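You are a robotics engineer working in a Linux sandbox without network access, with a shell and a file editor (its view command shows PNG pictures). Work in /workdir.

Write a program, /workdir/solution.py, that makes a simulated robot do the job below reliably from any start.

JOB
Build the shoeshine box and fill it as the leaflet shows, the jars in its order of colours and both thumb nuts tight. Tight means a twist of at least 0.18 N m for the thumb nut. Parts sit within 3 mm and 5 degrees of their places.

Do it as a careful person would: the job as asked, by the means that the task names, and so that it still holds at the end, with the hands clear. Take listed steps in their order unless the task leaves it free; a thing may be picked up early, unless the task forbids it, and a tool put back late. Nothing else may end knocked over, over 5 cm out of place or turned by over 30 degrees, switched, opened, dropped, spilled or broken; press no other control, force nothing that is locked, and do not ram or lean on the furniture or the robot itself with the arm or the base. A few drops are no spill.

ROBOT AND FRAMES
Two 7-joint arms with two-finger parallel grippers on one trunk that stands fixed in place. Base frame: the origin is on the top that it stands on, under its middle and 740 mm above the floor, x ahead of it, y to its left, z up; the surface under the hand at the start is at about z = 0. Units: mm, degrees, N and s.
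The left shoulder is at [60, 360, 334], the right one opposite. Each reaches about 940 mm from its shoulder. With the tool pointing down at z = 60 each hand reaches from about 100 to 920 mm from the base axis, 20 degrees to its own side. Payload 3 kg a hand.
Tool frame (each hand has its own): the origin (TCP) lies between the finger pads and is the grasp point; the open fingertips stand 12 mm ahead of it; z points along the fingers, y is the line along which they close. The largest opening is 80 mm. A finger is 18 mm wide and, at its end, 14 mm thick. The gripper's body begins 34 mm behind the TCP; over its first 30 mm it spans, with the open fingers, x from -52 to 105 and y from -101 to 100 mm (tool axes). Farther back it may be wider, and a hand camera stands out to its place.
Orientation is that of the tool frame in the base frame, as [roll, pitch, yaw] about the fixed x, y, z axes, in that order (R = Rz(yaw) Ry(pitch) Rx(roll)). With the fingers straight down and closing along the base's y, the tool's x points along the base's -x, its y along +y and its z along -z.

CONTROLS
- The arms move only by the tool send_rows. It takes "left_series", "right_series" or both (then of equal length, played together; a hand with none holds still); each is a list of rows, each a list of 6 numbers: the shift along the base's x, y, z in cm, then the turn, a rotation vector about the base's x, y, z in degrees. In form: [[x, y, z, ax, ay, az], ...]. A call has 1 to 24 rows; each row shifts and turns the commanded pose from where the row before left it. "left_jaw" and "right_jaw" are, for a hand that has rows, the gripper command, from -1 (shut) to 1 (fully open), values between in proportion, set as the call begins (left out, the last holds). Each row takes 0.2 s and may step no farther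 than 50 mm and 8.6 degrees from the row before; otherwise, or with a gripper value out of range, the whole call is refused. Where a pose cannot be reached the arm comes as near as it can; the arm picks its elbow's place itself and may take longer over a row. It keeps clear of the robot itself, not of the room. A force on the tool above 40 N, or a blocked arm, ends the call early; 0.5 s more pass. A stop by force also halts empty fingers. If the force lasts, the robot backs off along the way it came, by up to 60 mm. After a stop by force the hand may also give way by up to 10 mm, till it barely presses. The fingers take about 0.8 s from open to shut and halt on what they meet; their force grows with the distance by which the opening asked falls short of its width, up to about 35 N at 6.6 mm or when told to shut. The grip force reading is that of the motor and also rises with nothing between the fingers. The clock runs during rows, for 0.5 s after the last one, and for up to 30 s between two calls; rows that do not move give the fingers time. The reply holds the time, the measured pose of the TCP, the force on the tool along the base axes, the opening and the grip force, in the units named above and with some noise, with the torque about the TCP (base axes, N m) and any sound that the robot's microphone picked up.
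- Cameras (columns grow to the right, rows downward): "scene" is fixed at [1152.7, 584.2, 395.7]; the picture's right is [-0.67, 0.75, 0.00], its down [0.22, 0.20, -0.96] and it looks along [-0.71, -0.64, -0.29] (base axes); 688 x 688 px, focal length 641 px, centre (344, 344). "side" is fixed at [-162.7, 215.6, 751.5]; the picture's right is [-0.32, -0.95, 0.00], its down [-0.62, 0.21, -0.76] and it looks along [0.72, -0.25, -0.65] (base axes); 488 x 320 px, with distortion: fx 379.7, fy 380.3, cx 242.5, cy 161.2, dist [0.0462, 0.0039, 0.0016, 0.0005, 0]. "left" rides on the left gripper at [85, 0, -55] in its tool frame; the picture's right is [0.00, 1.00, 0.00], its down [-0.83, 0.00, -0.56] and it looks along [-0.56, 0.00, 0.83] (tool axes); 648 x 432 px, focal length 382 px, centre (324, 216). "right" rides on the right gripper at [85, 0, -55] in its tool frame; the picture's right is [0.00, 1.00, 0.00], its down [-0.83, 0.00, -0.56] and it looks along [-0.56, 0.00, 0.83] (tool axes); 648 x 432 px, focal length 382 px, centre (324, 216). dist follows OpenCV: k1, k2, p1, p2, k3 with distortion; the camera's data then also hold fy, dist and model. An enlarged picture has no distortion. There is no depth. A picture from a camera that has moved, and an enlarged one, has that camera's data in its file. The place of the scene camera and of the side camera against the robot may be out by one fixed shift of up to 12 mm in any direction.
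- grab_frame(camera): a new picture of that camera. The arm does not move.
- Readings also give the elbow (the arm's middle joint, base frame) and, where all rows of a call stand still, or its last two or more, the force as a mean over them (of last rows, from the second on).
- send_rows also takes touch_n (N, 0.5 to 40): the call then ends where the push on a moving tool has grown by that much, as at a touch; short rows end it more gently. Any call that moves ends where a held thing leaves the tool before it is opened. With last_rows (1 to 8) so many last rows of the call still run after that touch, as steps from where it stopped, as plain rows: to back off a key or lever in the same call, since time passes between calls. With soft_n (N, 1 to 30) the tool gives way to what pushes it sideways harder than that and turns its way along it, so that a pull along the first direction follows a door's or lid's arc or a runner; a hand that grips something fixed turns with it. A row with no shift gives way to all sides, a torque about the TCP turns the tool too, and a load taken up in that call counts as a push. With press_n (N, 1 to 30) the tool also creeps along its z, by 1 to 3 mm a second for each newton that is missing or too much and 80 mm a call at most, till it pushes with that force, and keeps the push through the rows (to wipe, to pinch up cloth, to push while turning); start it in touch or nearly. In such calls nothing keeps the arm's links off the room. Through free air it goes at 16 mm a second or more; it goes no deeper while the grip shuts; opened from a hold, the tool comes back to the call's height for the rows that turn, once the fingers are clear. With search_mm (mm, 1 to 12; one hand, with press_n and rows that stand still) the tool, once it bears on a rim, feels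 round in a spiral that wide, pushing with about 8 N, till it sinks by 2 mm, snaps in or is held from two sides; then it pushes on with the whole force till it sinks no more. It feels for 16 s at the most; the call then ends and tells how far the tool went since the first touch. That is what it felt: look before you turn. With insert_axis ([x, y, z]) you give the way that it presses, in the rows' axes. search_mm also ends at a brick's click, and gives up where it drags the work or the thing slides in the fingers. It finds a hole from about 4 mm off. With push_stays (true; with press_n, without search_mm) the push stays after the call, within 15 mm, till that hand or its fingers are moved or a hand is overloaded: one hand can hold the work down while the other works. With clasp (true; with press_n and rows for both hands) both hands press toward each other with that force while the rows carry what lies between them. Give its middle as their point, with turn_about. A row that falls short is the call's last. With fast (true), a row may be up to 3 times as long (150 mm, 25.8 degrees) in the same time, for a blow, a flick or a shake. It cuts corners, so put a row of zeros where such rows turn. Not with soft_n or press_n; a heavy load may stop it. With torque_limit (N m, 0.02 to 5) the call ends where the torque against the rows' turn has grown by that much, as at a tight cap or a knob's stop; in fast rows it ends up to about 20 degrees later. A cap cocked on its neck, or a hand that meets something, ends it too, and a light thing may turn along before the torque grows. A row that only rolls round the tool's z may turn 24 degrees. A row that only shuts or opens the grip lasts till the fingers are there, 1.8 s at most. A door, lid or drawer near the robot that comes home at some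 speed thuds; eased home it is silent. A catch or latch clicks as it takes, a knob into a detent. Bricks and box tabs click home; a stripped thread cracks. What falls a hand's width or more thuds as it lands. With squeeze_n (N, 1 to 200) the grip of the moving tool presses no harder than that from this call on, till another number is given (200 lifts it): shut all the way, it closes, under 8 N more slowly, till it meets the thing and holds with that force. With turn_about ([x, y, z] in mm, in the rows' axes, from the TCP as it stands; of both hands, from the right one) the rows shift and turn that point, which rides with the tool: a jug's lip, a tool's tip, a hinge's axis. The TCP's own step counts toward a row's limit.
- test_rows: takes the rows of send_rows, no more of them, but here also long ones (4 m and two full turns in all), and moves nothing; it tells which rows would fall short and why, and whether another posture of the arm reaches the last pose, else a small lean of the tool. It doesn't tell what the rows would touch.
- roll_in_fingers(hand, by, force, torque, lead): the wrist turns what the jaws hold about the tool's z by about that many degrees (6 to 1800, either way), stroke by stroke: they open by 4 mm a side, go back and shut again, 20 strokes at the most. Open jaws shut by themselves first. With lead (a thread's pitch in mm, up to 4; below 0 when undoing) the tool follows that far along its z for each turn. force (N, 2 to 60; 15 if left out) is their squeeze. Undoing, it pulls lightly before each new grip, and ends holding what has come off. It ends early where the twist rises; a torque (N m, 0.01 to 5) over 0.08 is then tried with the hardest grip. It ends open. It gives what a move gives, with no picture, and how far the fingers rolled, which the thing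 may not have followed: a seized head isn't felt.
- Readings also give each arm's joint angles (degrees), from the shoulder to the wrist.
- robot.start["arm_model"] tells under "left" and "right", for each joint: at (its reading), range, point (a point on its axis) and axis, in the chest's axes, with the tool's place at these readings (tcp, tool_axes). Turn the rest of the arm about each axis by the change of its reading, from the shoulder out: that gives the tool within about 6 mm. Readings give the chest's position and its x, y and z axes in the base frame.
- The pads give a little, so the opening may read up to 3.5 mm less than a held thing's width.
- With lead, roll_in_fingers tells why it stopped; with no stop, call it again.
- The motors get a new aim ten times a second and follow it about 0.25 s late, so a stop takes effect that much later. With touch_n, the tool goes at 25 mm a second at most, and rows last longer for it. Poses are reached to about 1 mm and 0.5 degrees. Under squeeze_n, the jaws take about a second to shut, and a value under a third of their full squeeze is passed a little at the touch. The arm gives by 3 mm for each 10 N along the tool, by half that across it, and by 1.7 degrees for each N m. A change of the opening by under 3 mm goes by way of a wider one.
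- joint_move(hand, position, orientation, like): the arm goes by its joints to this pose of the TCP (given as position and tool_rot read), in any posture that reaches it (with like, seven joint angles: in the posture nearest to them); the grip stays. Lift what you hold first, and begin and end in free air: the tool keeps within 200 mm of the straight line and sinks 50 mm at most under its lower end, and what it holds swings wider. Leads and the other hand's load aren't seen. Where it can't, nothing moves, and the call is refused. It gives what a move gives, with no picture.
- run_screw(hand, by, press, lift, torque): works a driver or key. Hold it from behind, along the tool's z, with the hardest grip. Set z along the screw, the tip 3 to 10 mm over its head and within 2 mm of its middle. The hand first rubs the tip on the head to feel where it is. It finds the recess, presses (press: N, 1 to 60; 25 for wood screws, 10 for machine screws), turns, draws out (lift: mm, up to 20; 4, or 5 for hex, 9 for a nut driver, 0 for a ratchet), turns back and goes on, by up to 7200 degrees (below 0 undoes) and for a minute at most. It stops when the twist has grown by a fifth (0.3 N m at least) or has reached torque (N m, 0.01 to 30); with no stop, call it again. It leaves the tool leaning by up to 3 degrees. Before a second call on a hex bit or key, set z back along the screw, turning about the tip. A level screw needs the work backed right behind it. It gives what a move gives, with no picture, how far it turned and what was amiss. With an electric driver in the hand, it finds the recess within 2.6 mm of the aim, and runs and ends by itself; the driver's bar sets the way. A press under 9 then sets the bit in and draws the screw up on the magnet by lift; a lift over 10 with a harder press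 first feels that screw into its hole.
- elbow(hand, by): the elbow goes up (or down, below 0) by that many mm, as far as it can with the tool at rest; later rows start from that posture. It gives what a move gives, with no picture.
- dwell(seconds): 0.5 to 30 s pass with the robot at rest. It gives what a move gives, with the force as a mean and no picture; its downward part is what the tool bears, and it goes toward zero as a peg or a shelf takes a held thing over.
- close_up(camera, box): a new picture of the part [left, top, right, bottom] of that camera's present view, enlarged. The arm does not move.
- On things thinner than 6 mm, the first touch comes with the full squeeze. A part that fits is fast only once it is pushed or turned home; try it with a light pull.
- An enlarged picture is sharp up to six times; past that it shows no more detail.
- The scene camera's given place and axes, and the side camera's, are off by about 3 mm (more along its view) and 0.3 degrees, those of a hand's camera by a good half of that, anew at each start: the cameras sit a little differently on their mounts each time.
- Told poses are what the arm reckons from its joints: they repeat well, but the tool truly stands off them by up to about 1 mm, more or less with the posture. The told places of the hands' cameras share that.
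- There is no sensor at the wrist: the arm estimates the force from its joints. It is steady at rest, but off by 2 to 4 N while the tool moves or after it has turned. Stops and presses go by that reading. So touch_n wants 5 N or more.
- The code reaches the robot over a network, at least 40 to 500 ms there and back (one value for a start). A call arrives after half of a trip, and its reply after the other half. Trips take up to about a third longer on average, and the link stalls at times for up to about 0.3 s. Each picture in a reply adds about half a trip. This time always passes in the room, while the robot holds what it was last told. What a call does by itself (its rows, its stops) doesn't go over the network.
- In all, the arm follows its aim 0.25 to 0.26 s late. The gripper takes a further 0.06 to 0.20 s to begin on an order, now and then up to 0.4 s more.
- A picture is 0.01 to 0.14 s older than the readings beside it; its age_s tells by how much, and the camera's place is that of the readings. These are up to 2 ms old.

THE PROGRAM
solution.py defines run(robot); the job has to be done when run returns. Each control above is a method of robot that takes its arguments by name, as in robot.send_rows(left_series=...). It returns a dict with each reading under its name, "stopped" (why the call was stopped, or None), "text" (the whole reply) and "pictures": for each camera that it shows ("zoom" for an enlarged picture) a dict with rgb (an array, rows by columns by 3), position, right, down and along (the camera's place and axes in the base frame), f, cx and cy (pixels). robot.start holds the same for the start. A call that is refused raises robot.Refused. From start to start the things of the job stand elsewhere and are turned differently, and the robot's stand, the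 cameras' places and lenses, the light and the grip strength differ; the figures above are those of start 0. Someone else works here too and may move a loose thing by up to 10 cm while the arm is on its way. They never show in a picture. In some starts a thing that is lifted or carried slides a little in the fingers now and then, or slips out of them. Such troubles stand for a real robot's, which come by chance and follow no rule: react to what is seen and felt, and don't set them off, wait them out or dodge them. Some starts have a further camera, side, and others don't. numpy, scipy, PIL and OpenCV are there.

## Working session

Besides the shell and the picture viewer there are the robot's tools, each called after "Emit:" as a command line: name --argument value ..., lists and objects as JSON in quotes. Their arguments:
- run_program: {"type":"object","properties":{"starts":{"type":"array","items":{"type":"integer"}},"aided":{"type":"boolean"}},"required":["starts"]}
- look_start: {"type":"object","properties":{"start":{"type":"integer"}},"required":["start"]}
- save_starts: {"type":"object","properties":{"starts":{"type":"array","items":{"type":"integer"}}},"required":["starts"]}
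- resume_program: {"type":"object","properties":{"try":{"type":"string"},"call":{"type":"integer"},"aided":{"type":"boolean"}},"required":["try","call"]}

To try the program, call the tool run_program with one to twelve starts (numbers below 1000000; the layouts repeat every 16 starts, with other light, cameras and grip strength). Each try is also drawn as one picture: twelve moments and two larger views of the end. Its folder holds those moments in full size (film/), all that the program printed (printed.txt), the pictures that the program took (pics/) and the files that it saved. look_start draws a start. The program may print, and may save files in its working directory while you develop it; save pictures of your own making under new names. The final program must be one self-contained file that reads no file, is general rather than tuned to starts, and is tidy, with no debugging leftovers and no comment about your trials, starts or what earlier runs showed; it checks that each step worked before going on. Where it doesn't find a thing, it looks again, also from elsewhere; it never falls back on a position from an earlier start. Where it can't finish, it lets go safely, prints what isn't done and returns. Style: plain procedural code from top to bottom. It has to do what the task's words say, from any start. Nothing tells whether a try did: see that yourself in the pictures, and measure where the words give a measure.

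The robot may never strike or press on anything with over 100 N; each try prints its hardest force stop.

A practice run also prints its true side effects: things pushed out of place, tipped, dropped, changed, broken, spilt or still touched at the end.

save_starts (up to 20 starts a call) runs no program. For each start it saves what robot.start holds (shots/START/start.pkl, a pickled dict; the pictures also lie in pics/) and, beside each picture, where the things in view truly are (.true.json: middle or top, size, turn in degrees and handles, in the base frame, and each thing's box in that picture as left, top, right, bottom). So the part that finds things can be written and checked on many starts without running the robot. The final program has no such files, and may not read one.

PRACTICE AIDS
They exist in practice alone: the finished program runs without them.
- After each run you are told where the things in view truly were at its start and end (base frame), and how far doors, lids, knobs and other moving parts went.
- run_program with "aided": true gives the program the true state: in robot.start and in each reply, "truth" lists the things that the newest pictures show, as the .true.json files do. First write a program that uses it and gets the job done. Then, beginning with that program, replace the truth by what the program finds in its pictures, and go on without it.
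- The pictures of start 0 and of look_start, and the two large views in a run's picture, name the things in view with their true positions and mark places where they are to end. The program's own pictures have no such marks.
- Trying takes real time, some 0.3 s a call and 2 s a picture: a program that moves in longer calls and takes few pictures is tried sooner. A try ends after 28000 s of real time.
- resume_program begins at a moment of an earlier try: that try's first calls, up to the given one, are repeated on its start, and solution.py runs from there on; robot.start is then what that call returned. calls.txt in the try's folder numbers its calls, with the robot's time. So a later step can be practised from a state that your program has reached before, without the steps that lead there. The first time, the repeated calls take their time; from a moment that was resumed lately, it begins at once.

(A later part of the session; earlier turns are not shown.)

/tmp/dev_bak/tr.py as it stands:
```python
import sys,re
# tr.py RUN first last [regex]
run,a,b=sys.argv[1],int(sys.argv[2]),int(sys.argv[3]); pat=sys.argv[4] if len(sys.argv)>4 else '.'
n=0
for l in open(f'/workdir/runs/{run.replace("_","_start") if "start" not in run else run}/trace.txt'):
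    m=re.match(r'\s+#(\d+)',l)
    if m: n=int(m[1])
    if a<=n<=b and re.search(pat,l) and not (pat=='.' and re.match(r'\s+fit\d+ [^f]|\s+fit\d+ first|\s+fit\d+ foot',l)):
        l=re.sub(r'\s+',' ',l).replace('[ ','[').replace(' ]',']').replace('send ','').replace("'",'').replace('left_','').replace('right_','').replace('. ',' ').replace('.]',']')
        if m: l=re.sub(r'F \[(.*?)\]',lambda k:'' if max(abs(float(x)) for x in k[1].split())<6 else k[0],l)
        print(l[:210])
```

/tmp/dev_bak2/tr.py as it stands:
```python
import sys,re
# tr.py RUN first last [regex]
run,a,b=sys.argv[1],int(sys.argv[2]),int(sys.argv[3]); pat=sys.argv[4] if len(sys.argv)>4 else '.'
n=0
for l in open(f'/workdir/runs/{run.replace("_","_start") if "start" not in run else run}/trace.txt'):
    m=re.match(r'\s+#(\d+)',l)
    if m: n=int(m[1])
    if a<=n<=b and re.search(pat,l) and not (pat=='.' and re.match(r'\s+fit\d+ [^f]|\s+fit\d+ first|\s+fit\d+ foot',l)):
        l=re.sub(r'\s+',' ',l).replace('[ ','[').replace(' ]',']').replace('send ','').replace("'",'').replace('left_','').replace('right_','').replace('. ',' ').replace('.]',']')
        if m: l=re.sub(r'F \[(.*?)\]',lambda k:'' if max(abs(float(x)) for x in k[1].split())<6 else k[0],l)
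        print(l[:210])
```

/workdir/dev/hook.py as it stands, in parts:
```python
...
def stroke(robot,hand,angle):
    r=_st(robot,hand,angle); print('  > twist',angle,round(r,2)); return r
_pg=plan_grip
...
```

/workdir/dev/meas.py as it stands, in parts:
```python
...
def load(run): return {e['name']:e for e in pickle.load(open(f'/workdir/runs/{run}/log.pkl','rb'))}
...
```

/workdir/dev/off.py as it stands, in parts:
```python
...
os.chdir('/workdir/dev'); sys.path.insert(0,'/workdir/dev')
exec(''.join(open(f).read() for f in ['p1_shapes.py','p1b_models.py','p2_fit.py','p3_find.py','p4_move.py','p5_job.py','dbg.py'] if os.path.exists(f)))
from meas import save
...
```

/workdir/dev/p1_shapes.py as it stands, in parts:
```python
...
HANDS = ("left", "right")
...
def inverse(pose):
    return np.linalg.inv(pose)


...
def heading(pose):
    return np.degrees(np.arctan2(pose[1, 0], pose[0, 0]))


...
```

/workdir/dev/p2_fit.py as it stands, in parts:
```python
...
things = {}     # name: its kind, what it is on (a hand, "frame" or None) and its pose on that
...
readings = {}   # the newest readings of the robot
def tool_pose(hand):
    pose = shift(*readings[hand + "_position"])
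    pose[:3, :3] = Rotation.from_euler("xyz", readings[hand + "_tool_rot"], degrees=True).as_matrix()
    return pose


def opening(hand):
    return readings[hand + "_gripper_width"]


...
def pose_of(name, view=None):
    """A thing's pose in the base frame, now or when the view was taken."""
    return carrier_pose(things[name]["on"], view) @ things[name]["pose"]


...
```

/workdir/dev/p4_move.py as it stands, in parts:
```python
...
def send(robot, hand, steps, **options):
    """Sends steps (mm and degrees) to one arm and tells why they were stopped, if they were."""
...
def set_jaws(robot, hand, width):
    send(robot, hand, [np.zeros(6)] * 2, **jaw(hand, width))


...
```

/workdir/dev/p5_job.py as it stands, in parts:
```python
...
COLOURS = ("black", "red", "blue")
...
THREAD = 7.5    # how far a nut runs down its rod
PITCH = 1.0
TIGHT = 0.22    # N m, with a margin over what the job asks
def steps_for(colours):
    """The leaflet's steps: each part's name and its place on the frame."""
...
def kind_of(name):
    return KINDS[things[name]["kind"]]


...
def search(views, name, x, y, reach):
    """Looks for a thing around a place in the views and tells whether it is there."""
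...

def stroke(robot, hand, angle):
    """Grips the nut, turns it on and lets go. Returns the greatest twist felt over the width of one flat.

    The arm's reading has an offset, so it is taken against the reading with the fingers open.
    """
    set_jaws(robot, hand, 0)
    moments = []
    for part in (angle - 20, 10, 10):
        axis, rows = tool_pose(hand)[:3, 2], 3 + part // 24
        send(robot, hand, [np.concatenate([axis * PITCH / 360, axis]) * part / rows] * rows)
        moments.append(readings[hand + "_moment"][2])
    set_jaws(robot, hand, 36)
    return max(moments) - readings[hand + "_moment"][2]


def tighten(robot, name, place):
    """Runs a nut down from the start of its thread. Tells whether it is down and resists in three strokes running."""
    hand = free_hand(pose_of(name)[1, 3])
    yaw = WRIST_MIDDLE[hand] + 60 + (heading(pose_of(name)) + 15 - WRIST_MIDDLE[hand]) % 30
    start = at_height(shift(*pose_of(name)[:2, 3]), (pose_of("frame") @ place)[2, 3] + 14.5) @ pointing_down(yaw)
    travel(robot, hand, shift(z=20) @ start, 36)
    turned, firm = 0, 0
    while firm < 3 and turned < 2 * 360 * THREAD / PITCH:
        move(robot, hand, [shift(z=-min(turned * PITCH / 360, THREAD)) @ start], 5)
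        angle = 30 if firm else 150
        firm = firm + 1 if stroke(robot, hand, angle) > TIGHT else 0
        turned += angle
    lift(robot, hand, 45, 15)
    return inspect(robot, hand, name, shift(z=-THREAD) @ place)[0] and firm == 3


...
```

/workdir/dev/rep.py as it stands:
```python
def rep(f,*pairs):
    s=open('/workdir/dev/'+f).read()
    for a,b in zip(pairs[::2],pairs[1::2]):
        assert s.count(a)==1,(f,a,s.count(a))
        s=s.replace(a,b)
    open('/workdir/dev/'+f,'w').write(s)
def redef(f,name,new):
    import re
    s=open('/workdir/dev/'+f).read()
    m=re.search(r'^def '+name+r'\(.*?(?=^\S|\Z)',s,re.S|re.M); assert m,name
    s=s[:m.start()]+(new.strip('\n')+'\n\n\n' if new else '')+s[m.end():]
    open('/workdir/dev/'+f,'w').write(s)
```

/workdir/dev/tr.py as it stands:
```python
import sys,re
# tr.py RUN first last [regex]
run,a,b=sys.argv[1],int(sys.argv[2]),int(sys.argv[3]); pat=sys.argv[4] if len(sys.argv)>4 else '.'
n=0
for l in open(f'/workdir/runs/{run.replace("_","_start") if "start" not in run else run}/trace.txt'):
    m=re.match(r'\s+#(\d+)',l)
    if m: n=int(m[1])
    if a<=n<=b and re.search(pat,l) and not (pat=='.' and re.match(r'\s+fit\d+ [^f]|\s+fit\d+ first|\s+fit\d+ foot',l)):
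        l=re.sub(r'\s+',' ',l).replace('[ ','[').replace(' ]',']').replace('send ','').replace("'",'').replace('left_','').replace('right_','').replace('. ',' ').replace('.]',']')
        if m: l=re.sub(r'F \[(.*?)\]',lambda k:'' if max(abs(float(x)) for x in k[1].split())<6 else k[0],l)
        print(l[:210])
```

```bash
cd /workdir/dev; cat > tw.sh <<'EOF'
for f in /workdir/runs/$1*/trace.txt; do echo $f | sed 's/.*start//; s/.trace.txt//' | tr '\n' ' '; grep -E '> twist|> tighten|Not done' $f | sed -E 's/ *> twist 150 //; s/ *> twist 30 /s/; s/0\././; s/ *> tighten.*=(.).*/\1 |/' | tr '\n' ' '; echo; done
EOF
sh tw.sh 024; grep -B3 -m1 'limit at' ../runs/024_start52/trace.txt | cut -c1-190; python3 tr.py 024_53 282 322 'touch|best|sits|take|put|frame' | cut -c1-140
```

```text
49 .22 .14 -.07 .03 -.03 -.07 .04 .08 .0 .14 .1 .3 s-.02 .16 .51 s.42 s.4 T | .23 s.23 s.02 -.06 .26 s.03 -.01 .26 s.4 s.01 -.03 .11 .14 -.01 .21 -.02 .12 .18 .05 .4 s.57 s.64 T | 
50 -.03 .12 .05 .13 -.07 .07 .17 .04 .05 .05 -.02 .0 .11 .11 .36 s.32 s.41 T | -.02 .0 .18 .06 .06 .08 .02 -.02 .04 .1 .15 .03 .2 .06 .26 s.4 s.39 T | 
51 .06 .14 .08 .02 -.07 .0 .04 .08 -.08 -.02 .02 .03 -.01 -.05 .24 s.36 s.2 .26 s.26 s.4 T | .11 .04 .01 .12 -.03 .06 -.01 .19 .07 .08 .0 .11 .09 .08 .41 s.52 s.19 .41 s.36 s.32 T | 
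52 .11 .07 .0 -.01 -.01 .07 .06 .0 .11 .0 .03 -.01 .03 -.04 .14 .25 s.21 .28 s.29 s.25 T | -.03 .1 .1 .07 .01 .07 .05 .09 .08 .02 .02 .01 .09 -.04 .29 s.28 s.16 .16 .08 .23 s.24 s.21 .16 .16 .23 s.11 .27 s.2 .11 .24 s.25 s.13 .26 s.21 .13 .35 s.36 s.25 T | 
53 .07 -.08 .01 .06 -.02 -.03 .04 .05 .05 .09 .03 -.02 -.07 .02 .33 s.44 s.43 T | .09 .02 -.01 .13 .03 .1 .03 .08 -.08 .06 -.02 -.02 -.04 .17 .38 s.31 s.27 T | 
54 .11 .2 .21 .12 .19 .25 s.01 .27 s.12 .02 .19 .19 .09 .25 s.1 .19 .19 .4 s.22 s.3 T | .14 .06 .19 .17 .08 .18 .11 .13 .17 .1 .25 s.08 .05 .16 .14 .27 s.23 s.34 T | 
  > twist 150 0.11
    #778 1598s send r21  [ 476.5 -199.   161.2] [-179.8    0.1  -15.5] F [-0.1 -0.4  3.5] w 36.3 E-330
    #779 1600s send r2 {'right_jaw': -1.0} [ 475.9 -200.3  161.3] [-179.9    0.1  -15.7] F [-1.3 -3.2  4. ] w 26.5 E-330
    #780 1602s send r8  [ 475.3 -200.8  160.8] [179.9   0.2 -47.7] F [ 0.  -1.9  2.7] w 26.5 E-330 stops so far: 1, the hardest at 40 N stopped in row 4 (right hand): the force on the tool p
 fit173 frame d[-0.1 -0 -0 -0 -0 0] s0.22 [0.7] 
 fit174 frame d[-0.8 0.3 -0.4 0 -0.1 0.1] s0.14 [0.66, 0.7] 
 best175 first end panel on right L=0.77 d[0.4 -0.1 0.5 -0 0 -0.1] at [503 38 76] lean 0 
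 fit176 first end panel d[0.1 0.2 -0.1 0.1 -0.1 -0] s0.33 [0.75, 0.83]; frame d[-0 -0 -0.1 0 -0 0] s0.14 [0.67, 0.7] 
 #288 510s r8 {touch_n: 10} [521.7 37.6 174.1] [179.6 -25.2 -179.9]  w 5.6 E-198 stopped in row 6 (right hand) touch 
 fit177 frame d[0.1 -0.1 0 -0 0 -0] s0.22 [0.69] 
 fit178 frame d[-0.1 0 0.3 0 -0.1 0] s0.14 [0.67, 0.69] 
 best179 first end panel on right L=0.77 d[-0 -0 -0.5 0 -0 0.1] at [502 38 70] lean 0 
 fit180 first end panel d[0.2 0.3 -0 0.1 -0.1 -0.1] s0.33 [0.75, 0.82]; frame d[0 0 0.1 0 -0 0] s0.14 [0.69, 0.69] 
 fit181 frame d[0.1 -0 0 -0 -0 -0] s0.22 [0.7] 
 fit182 frame d[0 -0.1 -0.1 0.1 -0.2 0] s0.14 [0.69, 0.7] 
 best183 first end panel on right L=0.78 d[0 -0.4 0.3 -0.2 0 0.1] at [502 37 76] lean 1 
 fit184 first end panel d[0.1 0.2 -0 0.1 -0.1 -0.1] s0.33 [0.78, 0.83]; frame d[0 0 -0 0 -0 0] s0.14 [0.69, 0.7] 
 #295 527s r24 {touch_n: 10} [522.4 37.8 173.5] [179.7 -24.8 -179.8]  w 5.6 E-198 
 #296 528s r6 {touch_n: 10} [522.2 38.1 173.5] [179.8 -24.8 -179.8]  w 5.6 E-198 stopped in row 5 (right hand) touch 
 fit185 frame d[0.1 -0.1 0 -0 0 -0] s0.22 [0.69] 
 fit186 frame d[0.1 0.1 -0.1 0.1 -0.2 0] s0.14 [0.69, 0.69] 
 best187 first end panel on right L=0.76 d[-0.3 0 0 0 0.1 0.2] at [503 38 69] lean 0 
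 fit188 first end panel d[0.2 0.4 -0.1 0.2 -0.1 -0.1] s0.33 [0.74, 0.8]; frame d[0 0 0 0 -0 0] s0.14 [0.69, 0.69] 
 fit189 frame d[0.1 0 0 -0 -0 -0] s0.22 [0.69] 
 fit190 frame d[-0.5 -0.1 0.1 0.1 -0.2 0] s0.14 [0.72, 0.69] 
 best191 first end panel on right L=0.77 d[-0.3 -0.5 0.3 -0.3 0.1 -0] at [502 37 76] lean 0 
 fit192 first end panel d[0.2 0.3 -0.1 0.1 -0.1 -0.1] s0.33 [0.75, 0.83]; frame d[0 0 0 0 -0 0] s0.14 [0.72, 0.69] 
 #303 545s r24 {touch_n: 10} [521.8 37.1 173.5] [179.2 -25 -179.3]  w 5.6 E-200 
 #304 547s r6 {touch_n: 10} [521.5 37.9 173.8] [179.2 -25.2 -179.4]  w 5.6 E-200 stopped in row 5 (right hand) touch 
 fit193 frame d[0.1 -0.1 0 -0 0 -0] s0.22 [0.68] 
 fit194 frame d[0.1 0.2 -0.1 0.1 -0.2 0] s0.14 [0.69, 0.68] 
 best195 first end panel on right L=0.79 d[-0.5 0 -0.2 0 0.2 0.3] at [502 38 70] lean 0 
 fit196 first end panel d[0.2 0.5 -0.1 0.2 -0.1 -0.1] s0.33 [0.79, 0.81]; frame d[0.1 0 0.1 0 -0 -0] s0.14 [0.71, 0.69] 
 fit197 frame d[0 -0 0 0 -0 -0] s0.22 [0.7] 
 fit198 frame d[0.1 -0 0.3 0.1 -0.2 0] s0.14 [0.7, 0.7] 
 best199 first end panel on right L=0.78 d[0.1 -0.8 0.4 -0.4 0.1 -0.1] at [502 38 76] lean 1 
 fit200 first end panel d[0.1 0.3 -0 0.1 -0.1 -0.1] s0.34 [0.76, 0.83]; frame d[0 0 0.1 0 -0 0] s0.14 [0.71, 0.7] 
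 #311 563s r24 {touch_n: 10} [521.6 37.1 173.2] [179.2 -24.9 -179.7]  w 5.6 E-201 
 #312 564s r6 {touch_n: 10} [521.4 37.8 173.4] [179.6 -25 -179.7]  w 5.6 E-201 stopped in row 5 (right hand) touch 
 fit201 frame d[0 -0 0 -0 0 -0] s0.22 [0.69] 
 fit202 frame d[-0.3 -0 -0.2 0.1 -0.2 0] s0.14 [0.72, 0.69] 
 best203 first end panel on right L=0.78 d[-0.5 -0 0 0 0.1 0.2] at [503 38 69] lean 0 
 fit204 first end panel d[0.2 0.4 -0.1 0.2 -0.1 -0.1] s0.33 [0.77, 0.81]; frame d[0 0 0 0 -0 -0] s0.14 [0.72, 0.69] 
 fit205 frame d[0.1 -0 0 -0 -0 -0] s0.22 [0.7] 
 fit206 frame d[0.1 -0.2 0.1 0.1 -0.2 0] s0.14 [0.7, 0.7] 
 best207 first end panel on right L=0.78 d[-0 -0.7 0.1 -0.3 0 -0] at [503 38 77] lean 1 
 fit208 first end panel d[0.2 0.3 -0 0.1 -0.1 -0.1] s0.34 [0.78, 0.81]; frame d[0.1 0.1 0.1 0 -0 -0] s0.14 [0.71, 0.7] 
 #319 580s r24 {touch_n: 10} [521.3 37.1 171.8] [180 -25.4 179.8]  w 5.6 E-201 
 #320 582s r5 {touch_n: 10} [521.9 37.2 163.6] [179.9 -25.3 179.9]  w 5.6 E-199 
 fit209 frame d[0 -0 0 0 0 -0] s0.22 [0.69] 
 fit210 frame d[-0.4 -0.1 -0.4 0.1 -0.1 0] s0.13 [0.66, 0.69] 
 best211 first end panel on right L=0.79 d[-0.2 0 0 0 0.1 0.1] at [503 37 60] lean 0 
 fit212 first end panel d[0.2 0.4 -0.2 0.2 -0.1 -0.1] s0.34 [0.78, 0.86]; frame d[-0 0 -0 0 -0 0] s0.13 [0.66, 0.69] 
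```

```bash
cd /workdir/dev; cat > tw.py <<'EOF'
import sys,glob,re,numpy as np
for f in sorted(glob.glob(f'/workdir/runs/{sys.argv[1]}*/trace.txt')):
    W=[];out=f.split('start')[1][:-10]+': '
    for l in open(f):
        m=re.search(r'\] w ([\d.]+)',l)
        if m: W.append(float(m[1]))
        m=re.search(r'> twist (\d+) (\S+)',l)
        if m: out+=f"{'s'*(m[1]=='30')}{round(float(m[2])*100)}/{round(np.ptp(W[-4:-1])*10)} "
        if '> tighten' in l: out+=l.strip()[-4:]+'\n    '
    print(out.strip())
EOF
python3 tw.py 024; python3 tr.py 024_52 700 716 | cut -c1-120
```

```text
49: 22/0 14/0 -7/0 3/0 -3/0 -7/0 4/0 8/0 0/0 14/0 10/0 30/0 s-2/0 16/0 51/3 s42/5 s40/5 True
    23/0 s23/0 s2/0 -6/0 26/0 s3/0 -1/0 26/0 s40/0 s1/0 -3/0 11/0 14/0 -1/0 21/0 -2/0 12/0 18/0 5/5 40/5 s57/5 s64/5 True
50: -3/0 12/0 5/0 13/0 -7/0 7/0 17/0 4/0 5/0 5/0 -2/0 0/0 11/0 11/0 36/6 s32/6 s41/3 True
    -2/0 0/0 18/0 6/0 6/0 8/0 2/0 -2/0 4/0 10/0 15/0 3/0 20/0 6/0 26/6 s40/6 s39/6 True
51: 6/0 14/0 8/0 2/0 -7/0 0/0 4/0 8/0 -8/0 -2/0 2/0 3/0 -1/0 -5/0 24/6 s36/6 s20/6 26/6 s26/6 s40/6 True
    11/0 4/0 1/0 12/0 -3/0 6/0 -1/0 19/0 7/0 8/0 0/0 11/0 9/0 8/0 41/6 s52/6 s19/3 41/3 s36/3 s32/3 True
52: 11/0 7/0 0/0 -1/0 -1/0 7/0 6/0 0/0 11/0 0/0 3/0 -1/0 3/0 -4/0 14/8 25/8 s21/4 28/4 s29/4 s25/8 True
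    -3/0 10/0 10/0 7/0 1/0 7/0 5/0 9/0 8/0 2/0 2/0 1/0 9/0 -4/0 29/8 s28/4 s16/4 16/4 8/4 23/4 s24/4 s21/4 16/4 16/4 23/4 s11/4 27/8 s20/8 11/8 24/8 s25/4 s13/8 26/4 s21/4 13/4 35/8 s36/8 s25/8 True
53: 7/0 -8/0 1/0 6/0 -2/0 -3/0 4/0 5/0 5/0 9/0 3/0 -2/0 -7/0 2/0 33/3 s44/5 s43/5 True
    9/0 2/0 -1/0 13/0 3/0 10/0 3/0 8/0 -8/0 6/0 -2/0 -2/0 -4/0 17/0 38/3 s31/5 s27/3 True
54: 11/0 20/0 21/0 12/0 19/0 25/0 s1/0 27/0 s12/0 2/0 19/0 19/0 9/0 25/0 s10/0 19/0 19/0 40/6 s22/6 s30/6 True
    14/0 6/0 19/0 17/0 8/0 18/0 11/0 13/0 17/0 10/0 25/0 s8/0 5/0 16/0 14/0 27/6 s23/6 s34/6 True
 #700 1442s r6 [476.7 -198.9 162.4] [-179.9 0 -15.7]  w 35.9 E-330 
 #701 1444s r2 {jaw: -1.0} [476.2 -200.3 162.4] [-180 0 -15.7] F [2.8 -6.7 3.4] w 25.7 E-330 
 #702 1446s r3 [475.8 -200.3 162.3] [-179.8 -0.2 -25.2]  w 26.1 E-330 
 #703 1447s r3 [475.4 -199.9 162.1] [-179.8 -0.2 -35.5]  w 26.1 E-330 
 #704 1448s r3 [475.5 -199.9 162] [-179.8 -0.1 -45]  w 25.7 E-330 
 #705 1450s r2 {jaw: -0.1} [475.5 -199.9 161.9] [-179.8 -0.1 -45.1]  w 35.9 E-330 
 > twist 30 0.16 
 #706 1452s r6 [477 -197.5 162.6] [-179.8 0.1 -16.1]  w 35.9 E-330 
 #707 1454s r2 {jaw: -1.0} [476.5 -199.8 162.5] [180 0.2 -16.3] F [-0.6 -6.2 4.3] w 25.7 E-330 
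 #708 1456s r8 [477.3 -198.3 162.7] [180 0.1 -145.8]  w 26.1 E-330 
 #709 1458s r3 [477.7 -198.8 162.8] [179.9 0.2 -156.1]  w 26.1 E-330 
 #710 1459s r3 [477.2 -199.1 162.9] [180 -0.2 -166]  w 25.7 E-330 
 #711 1461s r2 {jaw: -0.1} [477.2 -199.1 162.8] [180 -0.1 -166.1]  w 35.9 E-330 
 > twist 150 0.16 
 #712 1466s r21 [475 -197.6 162.3] [179.9 -0.2 -15.5]  w 35.9 E-330 
 #713 1468s r2 {jaw: -1.0} [474.7 -199.5 162.3] [179.8 -0.2 -15.8] F [-1.2 -7.7 2.4] w 25.7 E-330 
 #714 1470s r8 [475.7 -198.2 162.5] [-179.8 0.3 -145.5]  w 26.1 E-330 
 #715 1472s r3 [475.9 -198.6 162.6] [-179.9 0.4 -155.7]  w 26.1 E-330 
 #716 1473s r3 [475.6 -199.5 162.8] [-179.9 0.4 -166]  w 25.7 E-330 
```

```bash
cd /workdir/dev; export OMP_NUM_THREADS=1 OPENBLAS_NUM_THREADS=1; cat > /tmp/e4.py <<'EOF'
import sys; sys.path.insert(0,'/workdir/dev')
from rep import *
redef('p5_job.py','stroke','''
def stroke(robot, hand, angle):
    """Grips the nut, turns on and lets go. Returns the twist with which the nut stood fast, or None if it followed.

    The opening changes only where the pads ride over the nut's corners. The arm's twist reading has
    an offset, so it is taken against the reading with the fingers open.
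    """
    set_jaws(robot, hand, 0)
    moments, widths = [], []
    for part in (angle - 20, 10, 10):
        axis, rows = tool_pose(hand)[:3, 2], 3 + part // 24
        send(robot, hand, [np.concatenate([axis * PITCH / 360, axis]) * part / rows] * rows)
        moments.append(readings[hand + "_moment"][2])
        widths.append(opening(hand))
    set_jaws(robot, hand, 36)
    return max(moments) - readings[hand + "_moment"][2] if np.ptp(widths) > 0.15 else None
''')
rep('p5_job.py','''    turned, firm = 0, 0
    while firm < 3 and turned < 2 * 360 * THREAD / PITCH:
''','''    turned, twists, tight = 0, [], False
    while not tight and turned < 2 * 360 * THREAD / PITCH:
''','''        angle = 30 if firm else 150
        firm = firm + 1 if stroke(robot, hand, angle) > TIGHT else 0
''','''        angle = 30 if twists else 150
        twist = stroke(robot, hand, angle)
        twists = [] if twist is None else twists + [twist]
        tight = len(twists) >= 3 and sorted(twists)[-2] > TIGHT
''','[0] and firm == 3','[0] and tight','is down and resists in three','is down and stands fast in three')
rep('hook.py',"angle,round(r,2))","angle,round(r or 0,2))")
EOF
python3 /tmp/e4.py; cat > t_bias.py <<'EOF'
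exec(open('/workdir/dev/off.py').read())
P=dict(steps_for(COLOURS)); R={}
for f in sorted(sum([glob.glob(f'../runs/{a}*/log.pkl') for a in sys.argv[1:]],[])):
    L=pickle.load(open(f,'rb'))['log']; last={}
    for e in L:
        if 'spreads' in e:
            n=list(e['spreads'])[0]
            if n in P and e['after'][0][n]['on'] in HANDS: last[n]=e
    for n,e in last.items():
        things.clear(); things.update(e['after'][0]); readings.update(e['readings'])
        p=inverse(pose_of('frame')@P[n])@pose_of(n); a=(heading(p)+90)%180-90
        r=np.r_[p[:2,3],np.radians(a)*kind_of(n)['ends'][1,0]]
        if abs(r).max()<4: R.setdefault(n,[]).append(r)
for n,r in R.items(): r=np.array(r); print(f'{n:18s}',len(r),r.mean(0),r.std(0),abs(r).max(0))
EOF
python3 t_bias.py 016 017 024
```

```text
jar holder         24 [-0.13 -0.23  0.12] [1.03 0.79 0.6 ] [2.43 2.42 1.73]
brush holder       23 [-0.51 -0.18  0.08] [0.48 0.37 0.19] [1.62 1.03 0.48]
black jar          24 [-0.57 -0.28  0.  ] [0.5  0.32 0.  ] [1.77 0.95 0.  ]
red jar            24 [-0.43 -0.27  0.  ] [0.46 0.38 0.  ] [1.53 0.81 0.  ]
blue jar           24 [-0.26 -0.26  0.  ] [0.59 0.37 0.  ] [2.   0.95 0.  ]
brush              24 [-0.39 -0.15 -0.06] [0.31 0.35 0.26] [0.88 1.04 0.53]
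first dauber       23 [ 0.08 -0.16  0.  ] [0.31 0.71 0.  ] [0.72 2.26 0.  ]
second dauber      24 [ 1.13 -0.86  0.  ] [0.61 0.51 0.  ] [2.29 2.01 0.  ]
first end panel    24 [0.38 0.57 0.02] [0.38 0.37 0.16] [1.25 1.41 0.34]
second end panel   24 [ 0.26  0.36 -0.05] [0.31 0.26 0.16] [1.11 0.77 0.31]
first side panel   24 [ 0.03 -0.05  0.02] [0.5  0.36 0.23] [1.16 0.98 0.84]
second side panel  24 [-0.03  0.25 -0.02] [0.65 0.38 0.29] [1.86 1.27 0.99]
top bar            22 [-0.22 -0.01 -0.  ] [0.53 0.36 0.39] [1.6  0.67 1.08]
first nut          21 [-0.04  0.17  0.  ] [0.38 0.27 0.  ] [1.08 0.95 0.  ]
second nut         22 [-0.05  0.18  0.  ] [0.59 0.41 0.  ] [1.45 1.23 0.  ]
footrest           22 [-0.11 -0.07  0.01] [0.74 0.24 0.15] [1.62 0.59 0.35]
```

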